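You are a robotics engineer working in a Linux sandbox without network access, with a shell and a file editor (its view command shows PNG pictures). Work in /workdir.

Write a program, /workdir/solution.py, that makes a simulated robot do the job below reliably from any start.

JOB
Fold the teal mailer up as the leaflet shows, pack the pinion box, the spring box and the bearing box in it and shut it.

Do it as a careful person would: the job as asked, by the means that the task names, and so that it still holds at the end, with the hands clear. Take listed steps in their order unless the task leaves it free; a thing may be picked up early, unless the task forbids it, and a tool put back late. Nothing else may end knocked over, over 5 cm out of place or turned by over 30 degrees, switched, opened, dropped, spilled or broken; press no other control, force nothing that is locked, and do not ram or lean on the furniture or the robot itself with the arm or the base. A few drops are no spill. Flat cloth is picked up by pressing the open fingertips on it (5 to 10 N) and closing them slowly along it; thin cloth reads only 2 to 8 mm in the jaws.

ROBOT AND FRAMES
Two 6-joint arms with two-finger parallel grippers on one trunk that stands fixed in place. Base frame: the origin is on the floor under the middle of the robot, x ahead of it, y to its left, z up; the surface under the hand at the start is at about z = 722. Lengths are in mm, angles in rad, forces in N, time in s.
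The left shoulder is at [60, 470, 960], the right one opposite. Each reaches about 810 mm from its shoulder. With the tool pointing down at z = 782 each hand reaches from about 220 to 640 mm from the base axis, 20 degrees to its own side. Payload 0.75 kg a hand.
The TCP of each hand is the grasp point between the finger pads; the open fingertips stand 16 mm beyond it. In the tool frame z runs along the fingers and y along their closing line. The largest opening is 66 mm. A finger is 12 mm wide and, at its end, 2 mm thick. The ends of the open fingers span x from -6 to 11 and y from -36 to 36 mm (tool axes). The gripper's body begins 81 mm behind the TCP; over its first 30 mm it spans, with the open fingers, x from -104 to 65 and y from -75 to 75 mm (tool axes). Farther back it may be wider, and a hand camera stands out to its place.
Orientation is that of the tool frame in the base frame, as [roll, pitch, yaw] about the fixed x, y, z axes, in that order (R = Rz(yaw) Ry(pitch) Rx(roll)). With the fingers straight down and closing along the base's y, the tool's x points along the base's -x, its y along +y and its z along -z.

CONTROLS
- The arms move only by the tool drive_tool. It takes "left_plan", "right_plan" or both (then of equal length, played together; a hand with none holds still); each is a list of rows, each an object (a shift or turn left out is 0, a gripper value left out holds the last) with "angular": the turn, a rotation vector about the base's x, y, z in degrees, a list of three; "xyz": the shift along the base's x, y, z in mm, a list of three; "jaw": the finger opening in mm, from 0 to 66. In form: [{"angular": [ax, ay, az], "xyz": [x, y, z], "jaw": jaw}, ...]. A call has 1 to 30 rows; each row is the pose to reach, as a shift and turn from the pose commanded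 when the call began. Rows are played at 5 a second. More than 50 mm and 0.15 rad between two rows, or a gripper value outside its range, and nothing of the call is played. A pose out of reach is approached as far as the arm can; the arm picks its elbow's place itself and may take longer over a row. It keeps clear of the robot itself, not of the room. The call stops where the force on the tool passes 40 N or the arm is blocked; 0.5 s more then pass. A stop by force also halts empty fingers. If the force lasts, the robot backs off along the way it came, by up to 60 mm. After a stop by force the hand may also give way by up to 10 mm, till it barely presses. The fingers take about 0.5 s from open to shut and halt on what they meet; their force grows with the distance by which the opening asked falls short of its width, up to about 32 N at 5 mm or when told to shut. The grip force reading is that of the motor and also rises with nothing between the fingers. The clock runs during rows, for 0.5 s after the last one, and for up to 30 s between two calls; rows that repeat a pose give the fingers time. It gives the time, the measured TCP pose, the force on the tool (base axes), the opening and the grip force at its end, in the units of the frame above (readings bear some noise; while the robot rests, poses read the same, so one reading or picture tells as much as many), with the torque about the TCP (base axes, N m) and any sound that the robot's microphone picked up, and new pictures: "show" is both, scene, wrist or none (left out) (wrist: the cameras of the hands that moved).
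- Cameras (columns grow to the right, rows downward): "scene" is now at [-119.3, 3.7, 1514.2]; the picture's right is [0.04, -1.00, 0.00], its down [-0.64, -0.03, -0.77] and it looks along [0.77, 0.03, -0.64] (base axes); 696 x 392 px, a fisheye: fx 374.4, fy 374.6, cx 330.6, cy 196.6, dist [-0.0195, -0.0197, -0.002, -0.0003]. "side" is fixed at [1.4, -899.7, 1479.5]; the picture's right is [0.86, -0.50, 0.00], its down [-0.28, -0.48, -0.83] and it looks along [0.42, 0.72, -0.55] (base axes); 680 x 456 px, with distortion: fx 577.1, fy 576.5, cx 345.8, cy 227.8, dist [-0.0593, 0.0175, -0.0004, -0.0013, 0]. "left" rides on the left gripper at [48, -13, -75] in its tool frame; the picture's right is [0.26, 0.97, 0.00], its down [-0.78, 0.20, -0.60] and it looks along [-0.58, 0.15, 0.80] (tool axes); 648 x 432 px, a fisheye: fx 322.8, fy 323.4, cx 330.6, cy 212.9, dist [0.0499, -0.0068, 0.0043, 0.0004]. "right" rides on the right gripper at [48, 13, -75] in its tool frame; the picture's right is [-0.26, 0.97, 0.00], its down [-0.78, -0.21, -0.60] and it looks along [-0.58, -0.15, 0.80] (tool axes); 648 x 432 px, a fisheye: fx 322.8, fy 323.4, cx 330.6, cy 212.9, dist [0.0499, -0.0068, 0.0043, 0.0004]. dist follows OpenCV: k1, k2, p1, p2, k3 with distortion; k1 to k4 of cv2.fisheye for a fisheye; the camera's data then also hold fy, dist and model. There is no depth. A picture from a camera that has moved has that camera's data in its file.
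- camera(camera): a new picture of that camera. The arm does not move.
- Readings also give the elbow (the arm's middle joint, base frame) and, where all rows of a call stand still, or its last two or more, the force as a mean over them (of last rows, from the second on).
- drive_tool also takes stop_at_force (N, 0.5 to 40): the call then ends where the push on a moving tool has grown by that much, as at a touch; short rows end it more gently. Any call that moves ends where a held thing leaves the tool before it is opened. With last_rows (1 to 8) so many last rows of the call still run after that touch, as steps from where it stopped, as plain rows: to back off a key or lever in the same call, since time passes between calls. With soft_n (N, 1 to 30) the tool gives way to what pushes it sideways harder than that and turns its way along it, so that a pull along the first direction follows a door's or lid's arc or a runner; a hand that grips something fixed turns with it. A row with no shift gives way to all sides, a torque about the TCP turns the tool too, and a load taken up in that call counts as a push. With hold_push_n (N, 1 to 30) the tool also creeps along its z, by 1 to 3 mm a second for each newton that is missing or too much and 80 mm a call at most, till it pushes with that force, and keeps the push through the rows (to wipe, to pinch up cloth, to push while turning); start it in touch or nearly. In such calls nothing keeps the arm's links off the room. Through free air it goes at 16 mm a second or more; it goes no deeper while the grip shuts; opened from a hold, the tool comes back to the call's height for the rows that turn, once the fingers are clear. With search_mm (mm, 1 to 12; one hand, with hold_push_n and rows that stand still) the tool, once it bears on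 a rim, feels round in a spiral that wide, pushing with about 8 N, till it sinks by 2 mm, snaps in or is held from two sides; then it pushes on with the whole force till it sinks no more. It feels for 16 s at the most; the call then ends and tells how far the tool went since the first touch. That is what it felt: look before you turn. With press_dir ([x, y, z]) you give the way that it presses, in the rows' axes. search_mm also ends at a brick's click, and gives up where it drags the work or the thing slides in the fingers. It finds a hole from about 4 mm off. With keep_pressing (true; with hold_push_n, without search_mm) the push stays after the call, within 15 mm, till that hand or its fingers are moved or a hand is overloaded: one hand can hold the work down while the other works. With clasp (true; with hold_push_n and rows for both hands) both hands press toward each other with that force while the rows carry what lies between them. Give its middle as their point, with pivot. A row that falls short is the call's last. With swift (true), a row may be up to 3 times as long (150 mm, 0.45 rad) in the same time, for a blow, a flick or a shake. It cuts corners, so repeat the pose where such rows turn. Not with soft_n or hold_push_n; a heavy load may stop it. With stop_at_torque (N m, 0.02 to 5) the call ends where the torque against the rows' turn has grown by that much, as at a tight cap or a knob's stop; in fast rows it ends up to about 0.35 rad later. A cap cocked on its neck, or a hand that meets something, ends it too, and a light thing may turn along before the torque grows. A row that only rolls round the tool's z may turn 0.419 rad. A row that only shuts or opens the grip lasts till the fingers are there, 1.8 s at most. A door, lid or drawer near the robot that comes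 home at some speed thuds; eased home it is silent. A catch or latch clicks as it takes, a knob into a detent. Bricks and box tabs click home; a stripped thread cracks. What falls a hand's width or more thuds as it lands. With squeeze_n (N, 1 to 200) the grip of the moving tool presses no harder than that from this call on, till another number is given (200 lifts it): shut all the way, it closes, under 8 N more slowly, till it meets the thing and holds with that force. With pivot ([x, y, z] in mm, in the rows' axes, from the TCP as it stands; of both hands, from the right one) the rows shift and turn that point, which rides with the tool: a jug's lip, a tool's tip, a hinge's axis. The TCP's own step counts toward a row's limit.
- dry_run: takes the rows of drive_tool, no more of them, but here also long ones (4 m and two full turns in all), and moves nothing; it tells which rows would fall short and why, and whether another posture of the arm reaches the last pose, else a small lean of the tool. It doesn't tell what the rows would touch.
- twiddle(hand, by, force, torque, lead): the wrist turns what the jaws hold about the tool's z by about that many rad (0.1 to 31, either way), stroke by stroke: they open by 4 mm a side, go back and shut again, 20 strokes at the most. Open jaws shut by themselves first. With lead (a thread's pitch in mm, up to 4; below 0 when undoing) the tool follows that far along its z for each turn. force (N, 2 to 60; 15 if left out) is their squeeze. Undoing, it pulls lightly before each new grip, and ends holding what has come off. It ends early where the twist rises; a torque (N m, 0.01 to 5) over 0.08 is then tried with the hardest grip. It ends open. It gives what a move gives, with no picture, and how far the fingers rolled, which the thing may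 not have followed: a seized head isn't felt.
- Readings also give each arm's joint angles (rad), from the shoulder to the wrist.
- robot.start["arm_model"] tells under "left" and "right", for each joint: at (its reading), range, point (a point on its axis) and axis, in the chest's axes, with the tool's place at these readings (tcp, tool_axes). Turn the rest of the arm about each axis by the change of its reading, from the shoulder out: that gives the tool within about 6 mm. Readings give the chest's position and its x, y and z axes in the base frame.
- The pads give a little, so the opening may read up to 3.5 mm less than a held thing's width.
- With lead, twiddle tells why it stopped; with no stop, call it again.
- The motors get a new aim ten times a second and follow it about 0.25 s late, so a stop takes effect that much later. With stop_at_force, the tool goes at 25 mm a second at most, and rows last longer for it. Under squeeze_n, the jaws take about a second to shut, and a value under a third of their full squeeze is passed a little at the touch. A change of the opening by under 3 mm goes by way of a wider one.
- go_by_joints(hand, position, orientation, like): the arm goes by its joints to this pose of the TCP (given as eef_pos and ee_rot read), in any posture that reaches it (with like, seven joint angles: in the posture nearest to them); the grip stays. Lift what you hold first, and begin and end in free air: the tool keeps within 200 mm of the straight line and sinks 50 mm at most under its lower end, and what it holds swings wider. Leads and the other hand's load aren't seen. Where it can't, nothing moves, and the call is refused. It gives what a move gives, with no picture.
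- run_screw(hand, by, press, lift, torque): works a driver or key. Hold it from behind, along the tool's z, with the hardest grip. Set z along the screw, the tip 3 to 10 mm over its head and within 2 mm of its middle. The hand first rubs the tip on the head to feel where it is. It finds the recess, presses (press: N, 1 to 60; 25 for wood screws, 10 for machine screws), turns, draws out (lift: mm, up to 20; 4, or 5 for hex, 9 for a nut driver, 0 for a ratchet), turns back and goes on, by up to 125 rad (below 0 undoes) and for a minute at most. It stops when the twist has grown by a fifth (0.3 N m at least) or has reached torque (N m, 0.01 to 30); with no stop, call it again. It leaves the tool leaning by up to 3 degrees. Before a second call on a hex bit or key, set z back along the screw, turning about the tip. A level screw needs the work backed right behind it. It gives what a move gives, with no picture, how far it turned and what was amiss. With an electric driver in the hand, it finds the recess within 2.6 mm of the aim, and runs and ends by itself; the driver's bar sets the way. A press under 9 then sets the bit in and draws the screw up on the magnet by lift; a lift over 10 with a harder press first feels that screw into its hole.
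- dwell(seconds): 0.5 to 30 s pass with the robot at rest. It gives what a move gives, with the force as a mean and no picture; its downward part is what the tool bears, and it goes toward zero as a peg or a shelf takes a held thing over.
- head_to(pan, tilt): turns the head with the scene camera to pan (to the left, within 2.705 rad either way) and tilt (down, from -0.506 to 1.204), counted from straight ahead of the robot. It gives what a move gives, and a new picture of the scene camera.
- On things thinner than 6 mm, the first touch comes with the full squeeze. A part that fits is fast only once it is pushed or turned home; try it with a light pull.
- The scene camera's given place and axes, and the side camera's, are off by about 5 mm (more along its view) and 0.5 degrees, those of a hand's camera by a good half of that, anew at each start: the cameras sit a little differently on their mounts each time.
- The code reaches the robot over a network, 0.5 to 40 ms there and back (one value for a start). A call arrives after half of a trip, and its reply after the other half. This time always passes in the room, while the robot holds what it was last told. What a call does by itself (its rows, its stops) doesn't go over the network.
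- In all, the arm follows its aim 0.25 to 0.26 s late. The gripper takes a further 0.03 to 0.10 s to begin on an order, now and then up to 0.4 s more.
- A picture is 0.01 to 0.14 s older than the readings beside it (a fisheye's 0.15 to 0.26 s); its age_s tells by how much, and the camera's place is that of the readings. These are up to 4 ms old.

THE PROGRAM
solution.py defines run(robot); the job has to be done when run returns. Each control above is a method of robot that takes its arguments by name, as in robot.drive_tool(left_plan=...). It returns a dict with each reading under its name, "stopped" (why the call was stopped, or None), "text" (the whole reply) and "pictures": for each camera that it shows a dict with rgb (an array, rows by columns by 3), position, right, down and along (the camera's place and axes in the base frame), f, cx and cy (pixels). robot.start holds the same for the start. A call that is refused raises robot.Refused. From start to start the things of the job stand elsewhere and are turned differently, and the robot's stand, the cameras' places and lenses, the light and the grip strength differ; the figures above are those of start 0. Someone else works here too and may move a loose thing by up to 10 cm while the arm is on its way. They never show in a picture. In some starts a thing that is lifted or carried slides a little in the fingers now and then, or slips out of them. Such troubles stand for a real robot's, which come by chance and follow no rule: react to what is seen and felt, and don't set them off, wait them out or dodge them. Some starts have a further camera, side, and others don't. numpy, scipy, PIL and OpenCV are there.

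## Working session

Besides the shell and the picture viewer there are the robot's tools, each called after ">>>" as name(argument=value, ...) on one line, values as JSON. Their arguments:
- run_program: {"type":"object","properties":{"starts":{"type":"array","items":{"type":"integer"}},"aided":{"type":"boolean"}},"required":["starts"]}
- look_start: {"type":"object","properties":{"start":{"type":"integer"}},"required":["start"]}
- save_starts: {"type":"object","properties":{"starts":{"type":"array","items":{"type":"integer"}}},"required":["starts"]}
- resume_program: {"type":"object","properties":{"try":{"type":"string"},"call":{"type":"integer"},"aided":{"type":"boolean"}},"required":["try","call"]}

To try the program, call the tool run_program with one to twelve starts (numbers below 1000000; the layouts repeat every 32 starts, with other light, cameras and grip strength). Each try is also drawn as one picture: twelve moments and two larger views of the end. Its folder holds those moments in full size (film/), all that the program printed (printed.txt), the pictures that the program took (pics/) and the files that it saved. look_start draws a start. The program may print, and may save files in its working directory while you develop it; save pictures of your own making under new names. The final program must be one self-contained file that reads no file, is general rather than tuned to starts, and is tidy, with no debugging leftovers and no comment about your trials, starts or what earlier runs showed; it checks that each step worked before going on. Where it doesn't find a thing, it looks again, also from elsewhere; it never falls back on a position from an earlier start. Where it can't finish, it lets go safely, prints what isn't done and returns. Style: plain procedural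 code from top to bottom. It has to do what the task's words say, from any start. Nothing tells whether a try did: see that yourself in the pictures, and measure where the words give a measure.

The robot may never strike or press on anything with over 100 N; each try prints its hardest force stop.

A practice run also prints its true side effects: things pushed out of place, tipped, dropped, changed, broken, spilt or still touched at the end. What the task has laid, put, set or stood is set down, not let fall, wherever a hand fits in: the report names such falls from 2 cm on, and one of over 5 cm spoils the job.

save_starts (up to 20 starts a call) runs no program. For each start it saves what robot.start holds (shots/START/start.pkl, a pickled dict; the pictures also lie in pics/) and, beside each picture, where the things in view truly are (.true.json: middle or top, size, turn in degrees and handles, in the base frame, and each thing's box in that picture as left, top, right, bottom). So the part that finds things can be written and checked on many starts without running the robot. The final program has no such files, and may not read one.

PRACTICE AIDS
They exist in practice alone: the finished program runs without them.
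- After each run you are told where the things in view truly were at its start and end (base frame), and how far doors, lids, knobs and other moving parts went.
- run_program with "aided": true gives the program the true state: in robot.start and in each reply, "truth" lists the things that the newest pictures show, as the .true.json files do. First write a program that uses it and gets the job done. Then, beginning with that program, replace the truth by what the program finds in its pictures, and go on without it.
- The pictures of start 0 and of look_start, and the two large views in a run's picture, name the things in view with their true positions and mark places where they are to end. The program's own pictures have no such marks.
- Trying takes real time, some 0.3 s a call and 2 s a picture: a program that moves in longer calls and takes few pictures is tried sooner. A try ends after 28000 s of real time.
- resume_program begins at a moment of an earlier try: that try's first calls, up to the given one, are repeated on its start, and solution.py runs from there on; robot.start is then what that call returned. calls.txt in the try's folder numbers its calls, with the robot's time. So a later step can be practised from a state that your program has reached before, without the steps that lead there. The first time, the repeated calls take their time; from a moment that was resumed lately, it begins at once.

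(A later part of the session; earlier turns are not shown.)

>>> run_program(starts=[13,14,20,24,29,21,31,3], aided=true)

```text
start 13: the program ran to its end; ended at 795 s after 455 calls; force stops 1, the hardest at 40 N; side effects: mailer left roll is still touched; picture: runs/065_start13/film.png
truly, at the start (base frame, mm): teal mailer middle [394.0, 65.0, 723.0], turned -19.0 degrees; pinion box middle [266.0, -108.0, 734.0], turned -94.0 degrees; teal mailer inside top [395.0, 69.0, 725.0], turned -19.0 degrees; spring box middle [346.0, -114.0, 734.0], turned -94.0 degrees; bearing box middle [424.0, -120.0, 734.0], turned -94.0 degrees; order tray middle [346.0, -114.0, 728.0], turned -94.0 degrees; teal mailer left outer wall middle [287.0, 103.0, 723.0], turned to -0.0 degrees (shut 90.0, open 0.0); teal mailer left back ear middle [324.0, 175.0, 723.0], turned to 0.0 degrees (shut 90.0, open 0.0); green club t-shirt middle [367.0, -294.0, 748.0], its own corners (two of the hem, then the upper outer ends) [[473.0, -345.0, 724.0], [379.0, -250.0, 724.0], [376.0, -281.0, 728.0], [411.0, -383.0, 723.0]], the middle of its top edge [301.0, -278.0, 726.0], 22% lying open; teal mailer left wall top middle [255.0, 114.0, 723.0], turned to -0.0 degrees (shut 90.0, open 0.0); teal mailer back wall middle [421.0, 142.0, 723.0], turned to -0.0 degrees (shut 90.0, open 0.0); teal mailer front wall middle [367.0, -12.0, 723.0], turned to 0.0 degrees (shut 90.0, open 0.0); teal mailer left front ear middle [271.0, 23.0, 723.0], turned to -0.0 degrees (shut 90.0, open 0.0); teal mailer left inner wall middle [224.0, 125.0, 723.0], turned to -0.0 degrees (shut 90.0, open 0.0); teal mailer right front ear middle [464.0, -45.0, 723.0], turned to -0.0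 degrees (shut 90.0, open 0.0); teal mailer left lid wing middle [359.0, 249.0, 723.0], turned to 0.0 degrees (shut 90.0, open 0.0)
truly, at the end (base frame, mm): teal mailer middle [406.0, 119.0, 724.0], turned 72.0 degrees; pinion box middle [266.0, -109.0, 734.0], turned -95.0 degrees; teal mailer inside top [402.0, 120.0, 725.0], turned 72.0 degrees; spring box middle [346.0, -116.0, 734.0], turned -95.0 degrees; bearing box middle [423.0, -122.0, 734.0], turned -95.0 degrees; teal mailer left wall top middle [381.0, 43.0, 784.0], turned to 95.1 degrees (shut 90.0, open 0.0); teal mailer left inner wall middle [382.0, 46.0, 754.0], turned to 84.3 degrees (shut 90.0, open 0.0); teal mailer left outer wall middle [380.0, 40.0, 754.0], turned to 89.6 degrees (shut 90.0, open 0.0); teal mailer left lid wing middle [330.0, 44.0, 834.0], turned to -1.1 degrees (shut 90.0, open 0.0); teal mailer front wall middle [455.0, 103.0, 754.0], turned to 89.3 degrees (shut 90.0, open 0.0); teal mailer back wall middle [357.0, 135.0, 754.0], turned to 91.0 degrees (shut 90.0, open 0.0); teal mailer lid middle [359.0, 134.0, 835.0], turned to 1.0 degrees (shut 90.0, open 0.0); teal mailer tuck flap middle [362.0, 133.0, 911.0], turned to 1.0 degrees (shut 90.0, open 0.0); teal mailer right front ear middle [458.0, 187.0, 753.0], turned to 88.2 degrees (shut 90.0, open 0.0); teal mailer right back ear middle [404.0, 205.0, 753.0], turned to 87.4 degrees (shut 90.0, open 0.0); teal mailer right lid wing middle [385.0, 224.0, 835.0], turned to -8.5 degrees (shut 90.0, open 0.0)
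truly, parts that move: teal mailer left outer wall turns from 90 (shut) to 0 (open) degrees: -0 at the start, -1.2 to 90.8 on the way, 89.6 at the end; teal mailer left back ear turns from 90 (shut) to 0 (open) degrees: 0 at the start, -63.3 to 152 on the way, 89.5 at the end; teal mailer left wall top turns from 90 (shut) to 0 (open) degrees: -0 at the start, -0.7 to 98.8 on the way, 95.1 at the end; teal mailer back wall turns from 90 (shut) to 0 (open) degrees: -0 at the start, -0.2 to 158 on the way, 91 at the end; teal mailer front wall turns from 90 (shut) to 0 (open) degrees: 0 at the start, 0 to 159.1 on the way, 89.3 at the end; teal mailer left front ear turns from 90 (shut) to 0 (open) degrees: -0 at the start, -70.9 to 152.5 on the way, 90.1 at the end; teal mailer left inner wall turns from 90 (shut) to 0 (open) degrees: -0 at the start, -0 to 111.7 on the way, 84.3 at the end; teal mailer right front ear turns from 90 (shut) to 0 (open) degrees: -0 at the start, -70.9 to 148 on the way, 88.2 at the end
Trying again: stopped in row 8 (left hand): the force on the tool passed its limit at 40 N (the readings are f
Trying again: stopped in row 5 (left hand): the arm was blocked (hand on something outside); the commanded pos
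TROUBLE Trouble('the side wall does not latch') at insist:70 < side_wall:121 < drive:80
MARK m8 call 360 t=639
real 1417 s, cpu 38 s

start 14: the program ran to its end; ended at 960 s after 533 calls; force stops 0; side effects: none; picture: runs/065_start14/film.png
truly, at the start (base frame, mm): teal mailer middle [328.0, 118.0, 723.0], turned -74.0 degrees; pinion box middle [491.0, -178.0, 734.0], turned 92.0 degrees; teal mailer inside top [332.0, 119.0, 725.0], turned -74.0 degrees; spring box middle [411.0, -180.0, 734.0], turned 92.0 degrees; bearing box middle [333.0, -183.0, 734.0], turned 92.0 degrees; order tray middle [411.0, -180.0, 728.0], turned 92.0 degrees; teal mailer right inner wall middle [379.0, -56.0, 723.0], turned to -0.0 degrees (shut 90.0, open 0.0); teal mailer right wall top middle [370.0, -24.0, 723.0], turned to -0.0 degrees (shut 90.0, open 0.0); teal mailer right outer wall middle [360.0, 8.0, 723.0], turned to -0.0 degrees (shut 90.0, open 0.0); teal mailer right front ear middle [279.0, -4.0, 723.0], turned to -0.0 degrees (shut 90.0, open 0.0); green club t-shirt middle [317.0, -394.0, 748.0], its own corners (two of the hem, then the upper outer ends) [[423.0, -445.0, 724.0], [329.0, -350.0, 724.0], [326.0, -381.0, 728.0], [361.0, -483.0, 723.0]], the middle of its top edge [251.0, -378.0, 726.0], 22% lying open; teal mailer back wall middle [407.0, 141.0, 723.0], turned to -0.0 degrees (shut 90.0, open 0.0); teal mailer right back ear middle [434.0, 42.0, 723.0], turned to 0.0 degrees (shut 90.0, open 0.0); teal mailer front wall middle [250.0, 95.0, 723.0], turned to 0.0 degrees (shut 90.0, open 0.0); teal mailer left outer wall middle [296.0, 227.0, 723.0], turned to -0.0 degrees (shut 90.0, open 0.0); teal mailer left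 back ear middle [376.0, 239.0, 723.0], turned to 0.0 degrees (shut 90.0, open 0.0)
truly, at the end (base frame, mm): teal mailer middle [381.0, 95.0, 723.0], turned -90.0 degrees; pinion box middle [383.0, 95.0, 733.0], turned 0.0 degrees; teal mailer inside top [385.0, 95.0, 725.0], turned -90.0 degrees; spring box middle [386.0, 96.0, 749.0], turned 0.0 degrees; bearing box middle [383.0, 97.0, 765.0], turned 0.0 degrees; teal mailer left wall top middle [381.0, 175.0, 784.0], turned to 93.4 degrees (shut 90.0, open 0.0); teal mailer left lid wing middle [381.0, 165.0, 763.0], turned to 95.4 degrees (shut 90.0, open 0.0); teal mailer left outer wall middle [381.0, 178.0, 754.0], turned to 89.6 degrees (shut 90.0, open 0.0); green club t-shirt middle [317.0, -394.0, 748.0], its own corners (two of the hem, then the upper outer ends) [[423.0, -445.0, 724.0], [329.0, -350.0, 724.0], [326.0, -381.0, 728.0], [361.0, -483.0, 723.0]], the middle of its top edge [251.0, -378.0, 726.0], 22% lying open; order tray middle [411.0, -180.0, 728.0], turned 92.0 degrees; teal mailer lid middle [381.0, 95.0, 785.0], turned to 88.4 degrees (shut 90.0, open 0.0); teal mailer tuck flap middle [332.0, 94.0, 758.0], turned to 90.9 degrees (shut 90.0, open 0.0); orange club t-shirt middle [314.0, 462.0, 746.0], its own corners (two of the hem, then the upper outer ends) [[207.0, 515.0, 724.0], [301.0, 420.0, 724.0], [304.0, 450.0, 728.0], [269.0, 552.0, 723.0]], the middle of its top edge [379.0, 448.0, 726.0], 22% lying open; teal mailer front wall middle [328.0, 94.0, 754.0], turned to 86.8 degrees (shut 90.0, open 0.0); teal mailer back wall middle [432.0, 95.0, 754.0], turned to 91.3 degrees (shut 90.0, open 0.0); teal mailer right wall top middle [382.0, 14.0, 784.0], turned to 94.8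 degrees (shut 90.0, open 0.0)
truly, parts that move: teal mailer right inner wall turns from 90 (shut) to 0 (open) degrees: -0 at the start, -0.1 to 111.8 on the way, 84.5 at the end; teal mailer right wall top turns from 90 (shut) to 0 (open) degrees: -0 at the start, -0.4 to 98.5 on the way, 94.8 at the end; teal mailer right outer wall turns from 90 (shut) to 0 (open) degrees: -0 at the start, -0.3 to 90.4 on the way, 89.6 at the end; teal mailer right front ear turns from 90 (shut) to 0 (open) degrees: -0 at the start, -70.9 to 155.2 on the way, 89.4 at the end; teal mailer back wall turns from 90 (shut) to 0 (open) degrees: -0 at the start, -0.2 to 157.3 on the way, 91.3 at the end; teal mailer right back ear turns from 90 (shut) to 0 (open) degrees: 0 at the start, -65.8 to 146 on the way, 90.1 at the end; teal mailer front wall turns from 90 (shut) to 0 (open) degrees: 0 at the start, 0 to 159.1 on the way, 86.8 at the end; teal mailer left outer wall turns from 90 (shut) to 0 (open) degrees: -0 at the start, -0.2 to 90.6 on the way, 89.6 at the end
MARK m15 call 533 t=960
real 1599 s, cpu 40 s

start 20: the program ran to its end; ended at 286 s after 195 calls; force stops 0; side effects: none; picture: runs/065_start20/film.png
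truly, at the start (base frame, mm): teal mailer middle [353.0, 222.0, 723.0], turned -118.0 degrees; pinion box middle [430.0, -85.0, 734.0], turned -77.0 degrees; teal mailer inside top [356.0, 220.0, 725.0], turned -118.0 degrees; spring box middle [507.0, -66.0, 734.0], turned -77.0 degrees; bearing box middle [583.0, -48.0, 734.0], turned -77.0 degrees; teal mailer right inner wall middle [268.0, 62.0, 723.0], turned to -0.0 degrees (shut 90.0, open 0.0); teal mailer right back ear middle [376.0, 94.0, 723.0], turned to 0.0 degrees (shut 90.0, open 0.0); order tray middle [507.0, -66.0, 728.0], turned -77.0 degrees; teal mailer right wall top middle [283.0, 91.0, 723.0], turned to -0.0 degrees (shut 90.0, open 0.0); teal mailer right lid wing middle [452.0, 63.0, 723.0], turned to 0.0 degrees (shut 90.0, open 0.0); teal mailer right outer wall middle [299.0, 121.0, 723.0], turned to -0.0 degrees (shut 90.0, open 0.0); green club t-shirt middle [417.0, -294.0, 748.0], its own corners (two of the hem, then the upper outer ends) [[523.0, -345.0, 724.0], [429.0, -250.0, 724.0], [426.0, -281.0, 728.0], [461.0, -383.0, 723.0]], the middle of its top edge [351.0, -278.0, 726.0], 22% lying open; teal mailer front wall middle [281.0, 260.0, 723.0], turned to 0.0 degrees (shut 90.0, open 0.0); teal mailer left outer wall middle [406.0, 323.0, 723.0], turned to -0.0 degrees (shut 90.0, open 0.0); teal mailer left front ear middle [330.0, 350.0, 723.0], turned to -0.0 degrees (shut 90.0, open 0.0); teal mailer back wall middle [425.0, 183.0, 723.0], turned to -0.0 degrees (shut 90.0, open 0.0)
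truly, at the end (base frame, mm): teal mailer middle [346.0, 159.0, 723.0], turned -75.0 degrees; pinion box middle [431.0, -90.0, 734.0], turned -75.0 degrees; teal mailer inside top [350.0, 160.0, 725.0], turned -75.0 degrees; spring box middle [508.0, -70.0, 734.0], turned -75.0 degrees; bearing box middle [584.0, -50.0, 734.0], turned -75.0 degrees; teal mailer tuck flap middle [339.0, 157.0, 858.0], turned to -3.2 degrees (shut 90.0, open 0.0); teal mailer left lid wing middle [369.0, 263.0, 807.0], turned to -1.3 degrees (shut 90.0, open 0.0); teal mailer lid middle [394.0, 172.0, 806.0], turned to 83.8 degrees (shut 90.0, open 0.0); teal mailer left back ear middle [378.0, 272.0, 753.0], turned to 24.3 degrees (shut 90.0, open 0.0); green club t-shirt middle [417.0, -294.0, 748.0], its own corners (two of the hem, then the upper outer ends) [[523.0, -345.0, 724.0], [429.0, -250.0, 724.0], [426.0, -281.0, 728.0], [461.0, -383.0, 723.0]], the middle of its top edge [351.0, -278.0, 726.0], 22% lying open; teal mailer back wall middle [413.0, 177.0, 749.0], turned to 54.9 degrees (shut 90.0, open 0.0); teal mailer right lid wing middle [421.0, 82.0, 809.0], turned to -10.0 degrees (shut 90.0, open 0.0); teal mailer left outer wall middle [316.0, 269.0, 724.0], turned to 0.3 degrees (shut 90.0, open 0.0); teal mailer left inner wall middle [299.0, 332.0, 732.0], turned to 13.6 degrees (shut 90.0, open 0.0); teal mailer left wall top middle [307.0, 302.0, 724.0], turned to 1.0 degrees (shut 90.0, open 0.0); teal mailer left front ear middle [242.0, 237.0, 724.0], turned to 0.2 degrees (shut 90.0, open 0.0)
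truly, parts that move: teal mailer right inner wall turns from 90 (shut) to 0 (open) degrees: -0 at the start, -0 to 0.1 on the way, -0 at the end; teal mailer right back ear turns from 90 (shut) to 0 (open) degrees: 0 at the start, -0.4 to 0.4 on the way, -0.4 at the end; teal mailer right wall top turns from 90 (shut) to 0 (open) degrees: -0 at the start, -0.1 to 0.1 on the way, -0.1 at the end; teal mailer right lid wing turns from 90 (shut) to 0 (open) degrees: 0 at the start, -10 to 0.2 on the way, -10 at the end; teal mailer right outer wall turns from 90 (shut) to 0 (open) degrees: -0 at the start, -0 to 1.3 on the way, 0.4 at the end; teal mailer front wall turns from 90 (shut) to 0 (open) degrees: 0 at the start, 0 to 0.3 on the way, 0.1 at the end; teal mailer left outer wall turns from 90 (shut) to 0 (open) degrees: -0 at the start, -0.2 to 0.3 on the way, 0.3 at the end; teal mailer left front ear turns from 90 (shut) to 0 (open) degrees: -0 at the start, -0 to 0.2 on the way, 0.2 at the end
Trying again: the mailer is not to be made out
TROUBLE Trouble('the mailer is not to be made out') at look:61 < insist:68 < bend:74 < back_wall:84 < drive:80
MARK m1 call 115 t=150
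real 476 s, cpu 44 s

start 24: the program ran to its end; ended at 978 s after 552 calls; force stops 0; side effects: none; picture: runs/065_start24/film.png
truly, at the start (base frame, mm): teal mailer middle [301.0, 229.0, 723.0], turned -104.0 degrees; pinion box middle [271.0, -81.0, 734.0], turned -85.0 degrees; teal mailer inside top [304.0, 228.0, 725.0], turned -104.0 degrees; spring box middle [351.0, -74.0, 734.0], turned -85.0 degrees; bearing box middle [428.0, -66.0, 734.0], turned -85.0 degrees; order tray middle [351.0, -74.0, 728.0], turned -85.0 degrees; teal mailer right inner wall middle [258.0, 54.0, 723.0], turned to -0.0 degrees (shut 90.0, open 0.0); teal mailer left back ear middle [403.0, 310.0, 723.0], turned to 0.0 degrees (shut 90.0, open 0.0); teal mailer left lid wing middle [481.0, 282.0, 723.0], turned to 0.0 degrees (shut 90.0, open 0.0); teal mailer right wall top middle [266.0, 86.0, 723.0], turned to -0.0 degrees (shut 90.0, open 0.0); teal mailer right back ear middle [355.0, 111.0, 723.0], turned to 0.0 degrees (shut 90.0, open 0.0); teal mailer right lid wing middle [436.0, 99.0, 723.0], turned to 0.0 degrees (shut 90.0, open 0.0); teal mailer right outer wall middle [274.0, 119.0, 723.0], turned to -0.0 degrees (shut 90.0, open 0.0); teal mailer left outer wall middle [328.0, 340.0, 723.0], turned to -0.0 degrees (shut 90.0, open 0.0); teal mailer left wall top middle [336.0, 373.0, 723.0], turned to -0.0 degrees (shut 90.0, open 0.0); teal mailer back wall middle [380.0, 210.0, 723.0], turned to -0.0 degrees (shut 90.0, open 0.0)
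truly, at the end (base frame, mm): teal mailer middle [385.0, 99.0, 723.0], turned -90.0 degrees; pinion box middle [385.0, 100.0, 733.0], turned -180.0 degrees; teal mailer inside top [389.0, 99.0, 725.0], turned -90.0 degrees; spring box middle [386.0, 100.0, 749.0], turned 180.0 degrees; bearing box middle [387.0, 100.0, 765.0], turned 179.0 degrees; teal mailer left wall top middle [386.0, 179.0, 784.0], turned to 92.7 degrees (shut 90.0, open 0.0); green club t-shirt middle [317.0, -294.0, 748.0], its own corners (two of the hem, then the upper outer ends) [[423.0, -345.0, 724.0], [329.0, -250.0, 724.0], [326.0, -281.0, 728.0], [361.0, -383.0, 723.0]], the middle of its top edge [251.0, -278.0, 726.0], 22% lying open; teal mailer left front ear middle [354.0, 179.0, 754.0], turned to 89.4 degrees (shut 90.0, open 0.0); teal mailer left outer wall middle [386.0, 182.0, 754.0], turned to 89.6 degrees (shut 90.0, open 0.0); teal mailer left lid wing middle [387.0, 168.0, 760.0], turned to 95.5 degrees (shut 90.0, open 0.0); teal mailer left inner wall middle [386.0, 175.0, 755.0], turned to 86.6 degrees (shut 90.0, open 0.0); teal mailer lid middle [385.0, 99.0, 782.0], turned to 91.2 degrees (shut 90.0, open 0.0); teal mailer tuck flap middle [336.0, 99.0, 753.0], turned to 88.3 degrees (shut 90.0, open 0.0); teal mailer front wall middle [331.0, 99.0, 754.0], turned to 85.5 degrees (shut 90.0, open 0.0); teal mailer back wall middle [436.0, 98.0, 754.0], turned to 91.3 degrees (shut 90.0, open 0.0); order tray middle [351.0, -74.0, 728.0], turned -85.0 degrees
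truly, parts that move: teal mailer right inner wall turns from 90 (shut) to 0 (open) degrees: -0 at the start, -0.1 to 110.4 on the way, 85 at the end; teal mailer left back ear turns from 90 (shut) to 0 (open) degrees: 0 at the start, -66 to 150.7 on the way, 89.4 at the end; teal mailer left lid wing turns from 90 (shut) to 0 (open) degrees: 0 at the start, -9.6 to 160.1 on the way, 95.5 at the end; teal mailer right wall top turns from 90 (shut) to 0 (open) degrees: -0 at the start, -0.3 to 96.2 on the way, 94.3 at the end; teal mailer right back ear turns from 90 (shut) to 0 (open) degrees: 0 at the start, -71.9 to 148 on the way, 89.8 at the end; teal mailer right lid wing turns from 90 (shut) to 0 (open) degrees: 0 at the start, -23.7 to 172 on the way, 93.5 at the end; teal mailer right outer wall turns from 90 (shut) to 0 (open) degrees: -0 at the start, -0.5 to 90.4 on the way, 89.6 at the end; teal mailer left outer wall turns from 90 (shut) to 0 (open) degrees: -0 at the start, -0.2 to 91.5 on the way, 89.6 at the end
MARK m15 call 552 t=978
real 1577 s, cpu 41 s

start 29: the program ran to its end; ended at 964 s after 547 calls; force stops 0; side effects: none; picture: runs/065_start29/film.png
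truly, at the start (base frame, mm): teal mailer middle [344.0, 176.0, 723.0], turned -112.0 degrees; pinion box middle [396.0, -86.0, 734.0], turned -77.0 degrees; teal mailer inside top [348.0, 175.0, 725.0], turned -112.0 degrees; spring box middle [474.0, -68.0, 734.0], turned -77.0 degrees; bearing box middle [550.0, -50.0, 734.0], turned -77.0 degrees; teal mailer left wall top middle [399.0, 313.0, 723.0], turned to -0.0 degrees (shut 90.0, open 0.0); teal mailer left outer wall middle [387.0, 282.0, 723.0], turned to -0.0 degrees (shut 90.0, open 0.0); teal mailer left inner wall middle [411.0, 344.0, 723.0], turned to -0.0 degrees (shut 90.0, open 0.0); teal mailer left back ear middle [457.0, 241.0, 723.0], turned to 0.0 degrees (shut 90.0, open 0.0); teal mailer left front ear middle [307.0, 301.0, 723.0], turned to -0.0 degrees (shut 90.0, open 0.0); teal mailer right inner wall middle [277.0, 8.0, 723.0], turned to -0.0 degrees (shut 90.0, open 0.0); teal mailer back wall middle [421.0, 146.0, 723.0], turned to -0.0 degrees (shut 90.0, open 0.0); teal mailer left lid wing middle [530.0, 203.0, 723.0], turned to 0.0 degrees (shut 90.0, open 0.0); teal mailer front wall middle [268.0, 206.0, 723.0], turned to 0.0 degrees (shut 90.0, open 0.0); teal mailer right wall top middle [289.0, 39.0, 723.0], turned to -0.0 degrees (shut 90.0, open 0.0); teal mailer right outer wall middle [302.0, 70.0, 723.0], turned to -0.0 degrees (shut 90.0, open 0.0)
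truly, at the end (base frame, mm): teal mailer middle [384.0, 96.0, 723.0], turned -90.0 degrees; pinion box middle [388.0, 97.0, 733.0], turned 180.0 degrees; spring box middle [383.0, 96.0, 749.0], turned 180.0 degrees; bearing box middle [385.0, 95.0, 765.0], turned 180.0 degrees; teal mailer left wall top middle [384.0, 177.0, 784.0], turned to 92.6 degrees (shut 90.0, open 0.0); green club t-shirt middle [417.0, -293.0, 748.0], its own corners (two of the hem, then the upper outer ends) [[524.0, -345.0, 724.0], [429.0, -250.0, 724.0], [426.0, -281.0, 728.0], [461.0, -382.0, 723.0]], the middle of its top edge [351.0, -278.0, 726.0], 22% lying open; teal mailer left outer wall middle [384.0, 180.0, 754.0], turned to 89.6 degrees (shut 90.0, open 0.0); teal mailer left lid wing middle [385.0, 166.0, 760.0], turned to 95.7 degrees (shut 90.0, open 0.0); teal mailer left inner wall middle [384.0, 173.0, 755.0], turned to 86.7 degrees (shut 90.0, open 0.0); teal mailer lid middle [384.0, 96.0, 782.0], turned to 91.1 degrees (shut 90.0, open 0.0); teal mailer tuck flap middle [335.0, 97.0, 753.0], turned to 88.4 degrees (shut 90.0, open 0.0); teal mailer front wall middle [331.0, 97.0, 754.0], turned to 86.9 degrees (shut 90.0, open 0.0); teal mailer back wall middle [435.0, 96.0, 754.0], turned to 91.3 degrees (shut 90.0, open 0.0); teal mailer right wall top middle [384.0, 16.0, 784.0], turned to 94.1 degrees (shut 90.0, open 0.0); order tray middle [474.0, -68.0, 728.0], turned -77.0 degrees; teal mailer right lid wing middle [385.0, 26.0, 760.0], turned to 93.8 degrees (shut 90.0, open 0.0)
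truly, parts that move: teal mailer left wall top turns from 90 (shut) to 0 (open) degrees: -0 at the start, -0.3 to 99 on the way, 92.6 at the end; teal mailer left outer wall turns from 90 (shut) to 0 (open) degrees: -0 at the start, -0.3 to 91.1 on the way, 89.6 at the end; teal mailer left inner wall turns from 90 (shut) to 0 (open) degrees: -0 at the start, -0 to 110.4 on the way, 86.7 at the end; teal mailer left back ear turns from 90 (shut) to 0 (open) degrees: 0 at the start, -63.4 to 146.4 on the way, 89.4 at the end; teal mailer left front ear turns from 90 (shut) to 0 (open) degrees: -0 at the start, -69.6 to 147.4 on the way, 89.4 at the end; teal mailer right inner wall turns from 90 (shut) to 0 (open) degrees: -0 at the start, -0 to 110.1 on the way, 85.2 at the end; teal mailer back wall turns from 90 (shut) to 0 (open) degrees: -0 at the start, -0.3 to 158.4 on the way, 91.3 at the end; teal mailer left lid wing turns from 90 (shut) to 0 (open) degrees: 0 at the start, -9.2 to 161.9 on the way, 95.7 at the end
MARK m15 call 547 t=964
real 1522 s, cpu 38 s

start 21: the program ran to its end; ended at 988 s after 555 calls; force stops 0; side effects: none; picture: runs/065_start21/film.png
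truly, at the start (base frame, mm): teal mailer middle [430.0, 129.0, 723.0], turned -42.0 degrees; pinion box middle [294.0, -140.0, 734.0], turned -94.0 degrees; teal mailer inside top [433.0, 132.0, 725.0], turned -42.0 degrees; spring box middle [374.0, -145.0, 734.0], turned -94.0 degrees; bearing box middle [452.0, -150.0, 734.0], turned -94.0 degrees; teal mailer left outer wall middle [345.0, 205.0, 723.0], turned to -0.0 degrees (shut 90.0, open 0.0); teal mailer left wall top middle [319.0, 227.0, 723.0], turned to -0.0 degrees (shut 90.0, open 0.0); teal mailer left back ear middle [407.0, 258.0, 723.0], turned to 0.0 degrees (shut 90.0, open 0.0); teal mailer left inner wall middle [295.0, 249.0, 723.0], turned to -0.0 degrees (shut 90.0, open 0.0); teal mailer left front ear middle [300.0, 137.0, 723.0], turned to -0.0 degrees (shut 90.0, open 0.0); teal mailer back wall middle [485.0, 191.0, 723.0], turned to -0.0 degrees (shut 90.0, open 0.0); teal mailer front wall middle [376.0, 68.0, 723.0], turned to 0.0 degrees (shut 90.0, open 0.0); teal mailer left lid wing middle [467.0, 314.0, 723.0], turned to 0.0 degrees (shut 90.0, open 0.0); order tray middle [374.0, -145.0, 728.0], turned -94.0 degrees; green club t-shirt middle [367.0, -393.0, 748.0], its own corners (two of the hem, then the upper outer ends) [[474.0, -445.0, 724.0], [379.0, -350.0, 724.0], [376.0, -381.0, 728.0], [411.0, -482.0, 723.0]], the middle of its top edge [301.0, -378.0, 726.0], 22% lying open; teal mailer lid middle [538.0, 251.0, 723.0], turned to -0.0 degrees (shut 90.0, open 0.0)
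truly, at the end (base frame, mm): teal mailer middle [389.0, 97.0, 723.0], turned -89.0 degrees; pinion box middle [393.0, 98.0, 733.0], turned -179.0 degrees; spring box middle [393.0, 97.0, 749.0], turned -180.0 degrees; bearing box middle [391.0, 105.0, 765.0], turned -178.0 degrees; teal mailer left wall top middle [388.0, 177.0, 784.0], turned to 93.3 degrees (shut 90.0, open 0.0); teal mailer left lid wing middle [389.0, 167.0, 762.0], turned to 94.3 degrees (shut 90.0, open 0.0); teal mailer left front ear middle [357.0, 177.0, 754.0], turned to 89.4 degrees (shut 90.0, open 0.0); teal mailer left outer wall middle [388.0, 181.0, 754.0], turned to 89.6 degrees (shut 90.0, open 0.0); teal mailer left inner wall middle [388.0, 174.0, 754.0], turned to 86.1 degrees (shut 90.0, open 0.0); green club t-shirt middle [367.0, -393.0, 748.0], its own corners (two of the hem, then the upper outer ends) [[474.0, -445.0, 724.0], [379.0, -350.0, 724.0], [376.0, -381.0, 728.0], [411.0, -482.0, 723.0]], the middle of its top edge [301.0, -378.0, 726.0], 22% lying open; order tray middle [381.0, -141.0, 728.0], turned -94.0 degrees; teal mailer lid middle [390.0, 97.0, 784.0], turned to 89.5 degrees (shut 90.0, open 0.0); orange club t-shirt middle [364.0, 457.0, 744.0], its own corners (two of the hem, then the upper outer ends) [[256.0, 515.0, 724.0], [349.0, 420.0, 724.0], [355.0, 449.0, 726.0], [319.0, 552.0, 723.0]], the middle of its top edge [430.0, 447.0, 726.0], 23% lying open; teal mailer tuck flap middle [340.0, 96.0, 756.0], turned to 89.8 degrees (shut 90.0, open 0.0); teal mailer front wall middle [335.0, 96.0, 754.0], turned to 85.1 degrees (shut 90.0, open 0.0); teal mailer back wall middle [440.0, 98.0, 754.0], turned to 91.2 degrees (shut 90.0, open 0.0)
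truly, parts that move: teal mailer left outer wall turns from 90 (shut) to 0 (open) degrees: -0 at the start, -0.2 to 90.5 on the way, 89.6 at the end; teal mailer left wall top turns from 90 (shut) to 0 (open) degrees: -0 at the start, -0.1 to 94.4 on the way, 93.3 at the end; teal mailer left back ear turns from 90 (shut) to 0 (open) degrees: 0 at the start, -66.6 to 146 on the way, 89.4 at the end; teal mailer left inner wall turns from 90 (shut) to 0 (open) degrees: -0 at the start, -0 to 109.2 on the way, 86.1 at the end; teal mailer left front ear turns from 90 (shut) to 0 (open) degrees: -0 at the start, -69.3 to 149.3 on the way, 89.4 at the end; teal mailer back wall turns from 90 (shut) to 0 (open) degrees: -0 at the start, -0 to 159.2 on the way, 91.2 at the end; teal mailer front wall turns from 90 (shut) to 0 (open) degrees: 0 at the start, 0 to 158.6 on the way, 85.1 at the end; teal mailer left lid wing turns from 90 (shut) to 0 (open) degrees: 0 at the start, -0.3 to 160.5 on the way, 94.3 at the end
MARK m15 call 555 t=988
real 1646 s, cpu 40 s

start 31: the program ran to its end; ended at 992 s after 557 calls; force stops 1, the hardest at 40 N; side effects: none; picture: runs/065_start31/film.png
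truly, at the start (base frame, mm): teal mailer middle [411.0, 123.0, 723.0], turned -40.0 degrees; pinion box middle [279.0, -184.0, 734.0], turned -78.0 degrees; teal mailer inside top [414.0, 126.0, 725.0], turned -40.0 degrees; spring box middle [357.0, -167.0, 734.0], turned -78.0 degrees; bearing box middle [434.0, -151.0, 734.0], turned -78.0 degrees; teal mailer left front ear middle [281.0, 128.0, 723.0], turned to -0.0 degrees (shut 90.0, open 0.0); teal mailer front wall middle [358.0, 61.0, 723.0], turned to 0.0 degrees (shut 90.0, open 0.0); order tray middle [357.0, -167.0, 728.0], turned -78.0 degrees; teal mailer left outer wall middle [324.0, 197.0, 723.0], turned to -0.0 degrees (shut 90.0, open 0.0); teal mailer left wall top middle [299.0, 219.0, 723.0], turned to -0.0 degrees (shut 90.0, open 0.0); teal mailer left inner wall middle [274.0, 240.0, 723.0], turned to -0.0 degrees (shut 90.0, open 0.0); green club t-shirt middle [317.0, -394.0, 748.0], its own corners (two of the hem, then the upper outer ends) [[423.0, -445.0, 724.0], [329.0, -350.0, 724.0], [326.0, -381.0, 728.0], [361.0, -483.0, 723.0]], the middle of its top edge [251.0, -378.0, 726.0], 22% lying open; teal mailer left back ear middle [385.0, 251.0, 723.0], turned to 0.0 degrees (shut 90.0, open 0.0); teal mailer back wall middle [464.0, 186.0, 723.0], turned to -0.0 degrees (shut 90.0, open 0.0); teal mailer right front ear middle [437.0, -5.0, 723.0], turned to -0.0 degrees (shut 90.0, open 0.0); teal mailer right outer wall middle [498.0, 49.0, 723.0], turned to -0.0 degrees (shut 90.0, open 0.0)
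truly, at the end (base frame, mm): teal mailer middle [372.0, 100.0, 723.0], turned -81.0 degrees; pinion box middle [377.0, 100.0, 733.0], turned -171.0 degrees; spring box middle [376.0, 102.0, 749.0], turned -170.0 degrees; teal mailer left wall top middle [359.0, 179.0, 784.0], turned to 92.1 degrees (shut 90.0, open 0.0); teal mailer left outer wall middle [359.0, 182.0, 754.0], turned to 89.5 degrees (shut 90.0, open 0.0); teal mailer left lid wing middle [362.0, 169.0, 760.0], turned to 96.1 degrees (shut 90.0, open 0.0); teal mailer left inner wall middle [360.0, 175.0, 755.0], turned to 87.2 degrees (shut 90.0, open 0.0); teal mailer left front ear middle [328.0, 174.0, 754.0], turned to 89.4 degrees (shut 90.0, open 0.0); order tray middle [355.0, -167.0, 728.0], turned -78.0 degrees; green club t-shirt middle [317.0, -394.0, 748.0], its own corners (two of the hem, then the upper outer ends) [[423.0, -445.0, 724.0], [329.0, -350.0, 724.0], [326.0, -381.0, 728.0], [361.0, -483.0, 723.0]], the middle of its top edge [251.0, -378.0, 726.0], 22% lying open; teal mailer lid middle [373.0, 100.0, 782.0], turned to 91.6 degrees (shut 90.0, open 0.0); orange club t-shirt middle [316.0, 460.0, 746.0], its own corners (two of the hem, then the upper outer ends) [[207.0, 515.0, 724.0], [301.0, 420.0, 724.0], [305.0, 448.0, 727.0], [269.0, 552.0, 723.0]], the middle of its top edge [380.0, 448.0, 726.0], 22% lying open; teal mailer back wall middle [423.0, 108.0, 754.0], turned to 91.0 degrees (shut 90.0, open 0.0); teal mailer tuck flap middle [324.0, 92.0, 753.0], turned to 87.8 degrees (shut 90.0, open 0.0); teal mailer front wall middle [319.0, 91.0, 754.0], turned to 85.2 degrees (shut 90.0, open 0.0); teal mailer right wall top middle [386.0, 21.0, 784.0], turned to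 94.5 degrees (shut 90.0, open 0.0)
truly, parts that move: teal mailer left front ear turns from 90 (shut) to 0 (open) degrees: -0 at the start, -73.5 to 147 on the way, 89.4 at the end; teal mailer front wall turns from 90 (shut) to 0 (open) degrees: 0 at the start, 0 to 159.9 on the way, 85.2 at the end; teal mailer left outer wall turns from 90 (shut) to 0 (open) degrees: -0 at the start, -0.2 to 90.4 on the way, 89.5 at the end; teal mailer left wall top turns from 90 (shut) to 0 (open) degrees: -0 at the start, -0.3 to 98.5 on the way, 92.1 at the end; teal mailer left inner wall turns from 90 (shut) to 0 (open) degrees: -0 at the start, -0 to 111.8 on the way, 87.2 at the end; teal mailer left back ear turns from 90 (shut) to 0 (open) degrees: 0 at the start, -60.7 to 148.7 on the way, 89.5 at the end; teal mailer back wall turns from 90 (shut) to 0 (open) degrees: -0 at the start, -0.2 to 157.3 on the way, 91 at the end; teal mailer right front ear turns from 90 (shut) to 0 (open) degrees: -0 at the start, -73.5 to 156.6 on the way, 90.4 at the end
Trying again: stopped in row 8 (left hand): the force on the tool passed its limit at 40 N (the readings are f
MARK m15 call 557 t=992
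real 1664 s, cpu 41 s

start 3: the program ran to its end; ended at 992 s after 558 calls; force stops 1, the hardest at 40 N; side effects: none; picture: runs/065_start3/film.png
truly, at the start (base frame, mm): teal mailer middle [364.0, 96.0, 723.0], turned -56.0 degrees; pinion box middle [360.0, -170.0, 734.0], turned -90.0 degrees; teal mailer inside top [368.0, 98.0, 725.0], turned -56.0 degrees; spring box middle [440.0, -170.0, 734.0], turned -90.0 degrees; bearing box middle [518.0, -169.0, 734.0], turned -90.0 degrees; teal mailer front wall middle [297.0, 51.0, 723.0], turned to 0.0 degrees (shut 90.0, open 0.0); teal mailer left outer wall middle [301.0, 191.0, 723.0], turned to -0.0 degrees (shut 90.0, open 0.0); teal mailer left front ear middle [240.0, 136.0, 723.0], turned to -0.0 degrees (shut 90.0, open 0.0); teal mailer back wall middle [432.0, 142.0, 723.0], turned to -0.0 degrees (shut 90.0, open 0.0); teal mailer left wall top middle [282.0, 219.0, 723.0], turned to -0.0 degrees (shut 90.0, open 0.0); teal mailer left back ear middle [374.0, 226.0, 723.0], turned to 0.0 degrees (shut 90.0, open 0.0); teal mailer right outer wall middle [428.0, 2.0, 723.0], turned to -0.0 degrees (shut 90.0, open 0.0); order tray middle [440.0, -170.0, 728.0], turned -90.0 degrees; teal mailer right front ear middle [355.0, -34.0, 723.0], turned to -0.0 degrees (shut 90.0, open 0.0); teal mailer left inner wall middle [263.0, 246.0, 723.0], turned to -0.0 degrees (shut 90.0, open 0.0); teal mailer right back ear middle [488.0, 56.0, 723.0], turned to 0.0 degrees (shut 90.0, open 0.0)
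truly, at the end (base frame, mm): teal mailer middle [385.0, 99.0, 723.0], turned -90.0 degrees; pinion box middle [397.0, 99.0, 733.0], turned -178.0 degrees; teal mailer inside top [389.0, 99.0, 725.0], turned -90.0 degrees; spring box middle [384.0, 97.0, 749.0], turned -179.0 degrees; bearing box middle [391.0, 98.0, 765.0], turned -179.0 degrees; teal mailer left wall top middle [385.0, 179.0, 784.0], turned to 92.6 degrees (shut 90.0, open 0.0); teal mailer left front ear middle [353.0, 179.0, 754.0], turned to 89.4 degrees (shut 90.0, open 0.0); teal mailer left outer wall middle [385.0, 182.0, 754.0], turned to 89.6 degrees (shut 90.0, open 0.0); teal mailer left lid wing middle [386.0, 168.0, 760.0], turned to 95.8 degrees (shut 90.0, open 0.0); teal mailer left inner wall middle [385.0, 175.0, 755.0], turned to 86.7 degrees (shut 90.0, open 0.0); teal mailer lid middle [385.0, 99.0, 782.0], turned to 91.2 degrees (shut 90.0, open 0.0); green club t-shirt middle [417.0, -394.0, 748.0], its own corners (two of the hem, then the upper outer ends) [[523.0, -445.0, 724.0], [429.0, -350.0, 724.0], [426.0, -381.0, 728.0], [461.0, -483.0, 723.0]], the middle of its top edge [351.0, -378.0, 726.0], 22% lying open; order tray middle [436.0, -169.0, 728.0], turned -90.0 degrees; teal mailer tuck flap middle [336.0, 99.0, 753.0], turned to 88.3 degrees (shut 90.0, open 0.0); teal mailer front wall middle [331.0, 99.0, 754.0], turned to 85.2 degrees (shut 90.0, open 0.0); orange club t-shirt middle [412.0, 460.0, 745.0], its own corners (two of the hem, then the upper outer ends) [[307.0, 515.0, 724.0], [400.0, 420.0, 728.0], [404.0, 450.0, 727.0], [369.0, 552.0, 723.0]], the middle of its top edge [479.0, 447.0, 726.0], 22% lying open
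truly, parts that move: teal mailer front wall turns from 90 (shut) to 0 (open) degrees: 0 at the start, 0 to 160.2 on the way, 85.2 at the end; teal mailer left outer wall turns from 90 (shut) to 0 (open) degrees: -0 at the start, -0.9 to 90.4 on the way, 89.6 at the end; teal mailer left front ear turns from 90 (shut) to 0 (open) degrees: -0 at the start, -74.6 to 145.5 on the way, 89.4 at the end; teal mailer back wall turns from 90 (shut) to 0 (open) degrees: -0 at the start, -0 to 157 on the way, 91.3 at the end; teal mailer left wall top turns from 90 (shut) to 0 (open) degrees: -0 at the start, -0.7 to 98.7 on the way, 92.6 at the end; teal mailer left back ear turns from 90 (shut) to 0 (open) degrees: 0 at the start, -59.9 to 149.9 on the way, 89.4 at the end; teal mailer right outer wall turns from 90 (shut) to 0 (open) degrees: -0 at the start, -0.3 to 90.4 on the way, 89.6 at the end; teal mailer right front ear turns from 90 (shut) to 0 (open) degrees: -0 at the start, -74.6 to 158.9 on the way, 89.6 at the end
Trying again: stopped in row 8 (left hand): the force on the tool passed its limit at 40 N (the readings are f
MARK m15 call 558 t=992
real 1684 s, cpu 43 s
```

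```bash
cd /workdir; sed -n '/== 9/,$p' runs/065_start13/log.txt | cut -c1-220; echo ------; sed -n '/== 2/,$p' runs/065_start20/log.txt | cut -c1-260
```

```text
== 9 the right wall
   363 scooped [ -12 -166   63] F [ 2  0 -6] j64 RO=9 RT=4 RI=24 box(-0,2,0)
   365 curled [-17 -11  85] F [-8 -1  0] j64 RO=90 RT=17 RI=87 box(-0,2,0)
  370 look sl (405,113,164) s0.86 err [0.3 0.6 0.1] RO=43/45 | RO=45 RI=42
   372 upright [-11 -97  80] F [10 -3  2] j66 RO=89 RT=7 RI=53 box(0,1,-0)
   373 die [-14 -68  55] F [10 -4  4] j60 RT=14 RI=91 box(0,1,-0)
   374 down [-13 -69  19] F [ 4 -2  3] j31 RI=138 box(0,1,-0)
   NOTE 375 stopped in row 3 (left hand): the held thing left the tool; the commanded pose is now the measured one
   377 pinched [-12 -80  18] F [-2  2 -3] j8 RT=57 RI=122 box(0,-0,-0)
   378 dragged [-14 -80  13] F [ 9 -3 14] j9 RT=60 RI=119 box(0,-0,-0)
   NOTE 379 stopped in row 7 (left hand): the held thing left the tool; the commanded pose is now the measured one
   381 pinched [-10 -81  16] F [-10   5  -6] j8  box(0,-0,-0)
   382 dragged [-12 -80  11] F [ 6 -2 14] j9  box(0,-0,-0)
   384 pinched [-11 -80  14] F [-12   6  -2] j8  box(0,1,-1)
   385 dragged [-11 -80  12] F [ 8 -3 16] j9  box(0,1,-1)
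  392 look sl (405,112,164) s0.76 err [ 0.4 -0.7  0.9] RO=48/nan RI=88/73 | RO=58 RT=33 RI=73
  396 look sl (405,112,164) s0.86 err [ 0.1 -0.5 -0.1] RT=20/nan RI=91/73 | 
   398 upright [ -9 -95  77] F [11 -3  2] j66 RO=52 box(0,-0,0)
   399 die [-16 -91  58] F [ 16 -13  13] j62 RFE=81 RO=43 RT=76 RI=43 box(-1,0,-2)
   400 down [ -22 -103   33] F [ 16 -16  27] j36 front=88 RFE=73 RO=16 RT=153 RI=-30 box(-2,1,-2)
   402 pinched [ -22 -103   33] F [-6 -4 14] j35  box(-2,1,-2)
   403 dragged [ -22 -100   17] F [ 10 -10  20] j41 RFE=86 RO=-0 RT=162 RI=-14 box(-2,1,-3)
   405 pinched [ -22 -100   20] F [-12  -1  -3] j36 RO=-4 box(-2,1,-2)
   406 dragged [-21 -94  17] F [14 -9 20] j34 RFE=92 RBE=93 RO=-0 RI=0 box(-2,1,-2)
   408 pinched [-12 -78  19] F [-8  4  0] j2 RT=126 RI=46 box(-2,0,-2)
   409 dragged [-13 -77  13] F [ 4  0 14] j3 RI=49 box(-2,0,-2)
  416 look sl (406,113,162) s0.78 err [ 1.  -1.2 -0. ] RO=6/nan | RFE=88 RBE=87 RO=17 RT=97 RI=9
  420 look sl (406,113,162) s0.85 err [ 0.6 -1.3  0.1] RT=83/nan RI=29/nan | 
   422 scooped [ -12 -166   62] F [ 2 -1 -6] j66  box(1,-1,-0)
   424 curled [-14 -11  78] F [-11   1  -5] j66  box(1,-1,-0)
  430 look sl (406,113,162) s0.72 err [ 0.5 -1.   0.2] RO=51/nan | 
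   432 upright [-10 -95  78] F [11 -3  1] j66  box(1,-1,-0)
   433 die [-13 -72  52] F [12 -6  4] j61 RT=117 RI=20 box(1,-1,-0)
   434 down [-13 -72  18] F [10 -5  5] j31 RFE=94 RBE=94 RO=1 RT=132 RI=40 box(0,0,-0)
   436 pinched [-12 -79  18] F [-12   5   0] j2 RT=116 RI=58 box(0,0,-0)
   437 dragged [-13 -79  15] F [11 -2 17] j3  box(0,0,-0)
   439 pinched [-11 -80  18] F [-12   5   0] j2 RFE=91 RBE=87 RO=10 RT=96 RI=9 box(-1,-0,-1)
   440 dragged [-12 -80  13] F [12 -3 16] j2  box(-1,-0,-1)
   442 pinched [-11 -80  15] F [-13   5   0] j2  box(-1,-0,-1)
   443 dragged [-10 -80  12] F [11 -2 15] j2  box(-1,-0,-1)
  450 look sl (407,113,162) s0.83 err [0.2 0.6 0.5] RO=1/nan | RT=92
  454 look sl (407,113,162) s0.88 err [0.3 0.  0.5] RT=86/nan RI=19/nan | 
TROUBLE Trouble('the side wall does not latch') at insist:70 < side_wall:121 < drive:80

------
== 2 the back wall
  119 look sl (330,171,20) s0.97 err [ 1.1  0.4 -0.2]  | 
   trim left [ 1.5  1.  -3.5] -> [-1.4  2.4 -0.8]
   127 clamped [ 29 178   1] F [-2  7 23] j62  box(-1,0,0)
   128 rolled [ 30 171  22] F [-1  3 20] j60 LT=5 LI=38 box(-0,-0,1)
  133 look sl (332,168,20) s0.96 err [1.  0.8 0.2] LI=15/14 | LT=0 LI=14
  137 look sr (332,169,20) s0.93 err [1.6 1.8 0.2]  | 
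  143 look sl (333,169,20) s0.90 err [2.  1.2 0.2]  | 
   148 ear held [ 81 102   6] F [-3  4  4] j53  box(-2,-0,-0)
   149 lifted [ 67 100  29] F [ 1 -3  3] j53 back=49 box(-2,-0,-0)
  154 look sl (334,167,20) s0.90 err [3.9 0.  0. ] back=17/nan | 
   156 up [-15  39 139] F [2 0 5] j0 back=100 lid=32 box(1,-0,-3)
   158 crease 10 140 [12 21 39] F [-1  1  3] j0 back=70 lid=131 LBE=24 RW=-10 box(1,-0,-3)
   159 crease 16 145 [ 9 23 36] F [ 1 -1  5] j0  box(1,-0,-3)
   160 crease 21 165 [-8 30 21] F [-1 -2 10] j0 lid=138 tuck=-14 LW=-7 box(1,-0,-3)
  168 look slr (339,168,16) s0.45 err [2.8 1.6 0.2] back=103/55 lid=3/84 tuck=3/-3 LBE=-25/24 RBE=-12/nan RW=-11/-10 | back=55 lid=84 tuck=-3 LW=-1
  174 look slr (284,100,84) s0.06 err [-52.8 -66.9  68.4] back=14/55 lid=2/84 LBE=-35/24 RBE=5/nan RW=-14/-10 | 
  180 look slr (288,101,85) s0.16 err [-48.1 -65.4  69.1] front=29/nan back=2/55 lid=4/84 tuck=-1/-3 LFE=105/0 LBE=-45/24 LW=-47/-1 LO=105/0 LT=92/1 LI=47/14 RFE=21/nan RBE=36/nan RW=65/-10 RO=86/nan RT=-42/nan RI=-36/nan | 
Trying again: the mailer is not to be made out
  184 look sl (288,102,85) s0.18 err [-48.3 -64.8  69. ] back=2/55 lid=4/84 LFE=105/0 LBE=-45/24 LW=-47/-1 LO=105/0 LT=92/1 LI=47/14 RW=66/-10 | 
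  188 look sl (288,102,85) s0.17 err [-48.2 -64.7  69.1] back=2/55 lid=4/84 LFE=105/0 LBE=-45/24 LW=-47/-1 LO=105/0 LT=92/1 LI=47/14 RW=65/-10 | 
  193 look sl (304,103,83) s0.17 err [-32.8 -63.1  67.2] front=56/nan back=-9/55 lid=1/84 tuck=100/-3 LFE=55/0 LBE=0/24 LW=1/-1 LO=105/0 LT=0/1 LI=0/14 RFE=65/nan RBE=31/nan RW=67/-10 RO=104/nan RT=-44/nan RI=-39/nan | 
TROUBLE Trouble('the mailer is not to be made out') at look:61 < insist:68 < bend:74 < back_wall:84 < drive:80
```

```bash
cd /workdir; for s in 31 3; do grep -B8 -A14 "^Trying" runs/065_start$s/log.txt | cut -c1-220; echo -----; done
```

```text
   287 turned [-11  80  40] F [ 11 -11   3] j9  box(1,1,-1)
  293 look slr (383,115,177) s0.85 err [-0.5  0.9  0.9]  | 
MARK m7 call 293 t=483
== 8 the right ears
  297 look sr (384,115,177) s0.88 err [1.1 0.3 0.8]  | 
  304 look sl (382,116,177) s0.95 err [-0.4  1.3 -0.2]  | 
   308 clamped [ -33 -179    2] F [ 3 -2 20] j60  box(-0,1,0)
   NOTE 309 stopped in row 8 (left hand): the force on the tool passed its limit at 40 N (the readings are from after the stop); the commanded pose is now the measured one
Trying again: stopped in row 8 (left hand): the force on the tool passed its limit at 40 N (the readings are from after the stop); the commanded pose is now the measured one
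  317 look sl (382,115,177) s0.85 err [-0.6  1.1  0.4] RI=9/nan | front=85 RI=8
   325 ear over [ 25 -55  20] F [-8  1  0] j0 RBE=140 box(-1,0,-0)
  330 look sl (382,116,177) s0.88 err [-0.7  0.8  0.8] back=90/91 RBE=81/84 | RBE=84
   336 ear over [-31 -55  18] F [ 8 -3  4] j0 RFE=155 box(-1,1,-1)
  343 look sl (382,117,177) s0.88 err [-0.5  1.5  0.7] front=85/85 RFE=91/94 | RFE=94
MARK m8 call 343 t=598
== 9 the right wall
   346 scooped [ -15 -165   63] F [ 0  0 -8] j64 RO=13 RT=6 RI=15 box(-1,1,-1)
   348 curled [-18  -9  82] F [-2 -1  5] j64 RO=90 RT=76 RI=26 box(-1,1,-1)
  354 look sl (382,117,177) s0.87 err [-0.9  1.8  1. ] RO=47/nan | RT=36 RI=11
   356 upright [-13 -94  80] F [ 8 -5  3] j66 RBE=89 RO=85 RT=49 box(-1,2,-1)
   357 die [-14 -67  55] F [ 8 -6  4] j60 RO=90 RT=79 RI=21 box(-1,2,-1)
   358 down [-16 -68  21] F [ 4 -3  6] j31 RT=96 RI=58 box(-1,2,-1)
   360 pinched [-16 -79  21] F [-9  7 -2] j8 RFE=90 RT=69 RI=111 box(-1,2,-1)
-----
   281 turned [-11  80  37] F [ 14 -14   2] j8  box(-1,0,-0)
  287 look slr (385,115,177) s0.83 err [1.  0.2 0.4] lid=6/1 | 
MARK m7 call 287 t=486
== 8 the right ears
  291 look sr (385,115,177) s0.89 err [1.  0.  0.4]  | 
  302 look sl (384,115,177) s0.91 err [0.2 0.2 0.3]  | 
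   310 clamped [ -29 -179    2] F [ 6 -4 21] j61  box(0,0,-0)
   NOTE 311 stopped in row 8 (left hand): the force on the tool passed its limit at 40 N (the readings are from after the stop); the commanded pose is now the measured one
Trying again: stopped in row 8 (left hand): the force on the tool passed its limit at 40 N (the readings are from after the stop); the commanded pose is now the measured one
  319 look sl (384,115,177) s0.83 err [-0.8  0.3 -0. ] lid=7/1 RI=7/nan | front=85 RI=7
   324 ear over [ 30 -55  19] F [-11   1  -6] j0 RBE=150 box(-1,0,0)
  329 look sl (384,115,177) s0.84 err [-0.8  0.4  0.2] back=90/91 RBE=96/90 | RBE=90
   335 ear over [-32 -54  19] F [ 8 -3  4] j0 RFE=157 box(-1,0,-0)
  342 look sl (385,116,177) s0.87 err [-0.3  1.7  0.1] front=85/85 RFE=92/95 | RFE=95
MARK m8 call 342 t=606
== 9 the right wall
   346 scooped [ -10 -165   62] F [ 3 -1 -7] j64 RO=13 RT=6 RI=15 box(-0,1,-0)
   348 curled [-14  -8  81] F [-3  0  5] j64 RO=90 RT=78 RI=24 box(-0,1,-0)
  354 look sl (383,117,177) s0.81 err [-1.5  0.9  0.4] RBE=96/90 RO=47/nan | RT=37 RI=10
   357 upright [-11 -95  80] F [ 8 -5  3] j66 RO=85 RT=50 box(-2,1,-0)
   358 die [-11 -67  54] F [ 8 -6  3] j60 RO=90 RT=82 RI=19 box(-2,1,-0)
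   359 down [-14 -69  18] F [ 6 -4  3] j31 RFE=90 RT=96 RI=60 box(-2,2,-0)
   361 pinched [-14 -79  20] F [-10   7   0] j8 RT=74 RI=107 box(-3,2,-0)
-----
```

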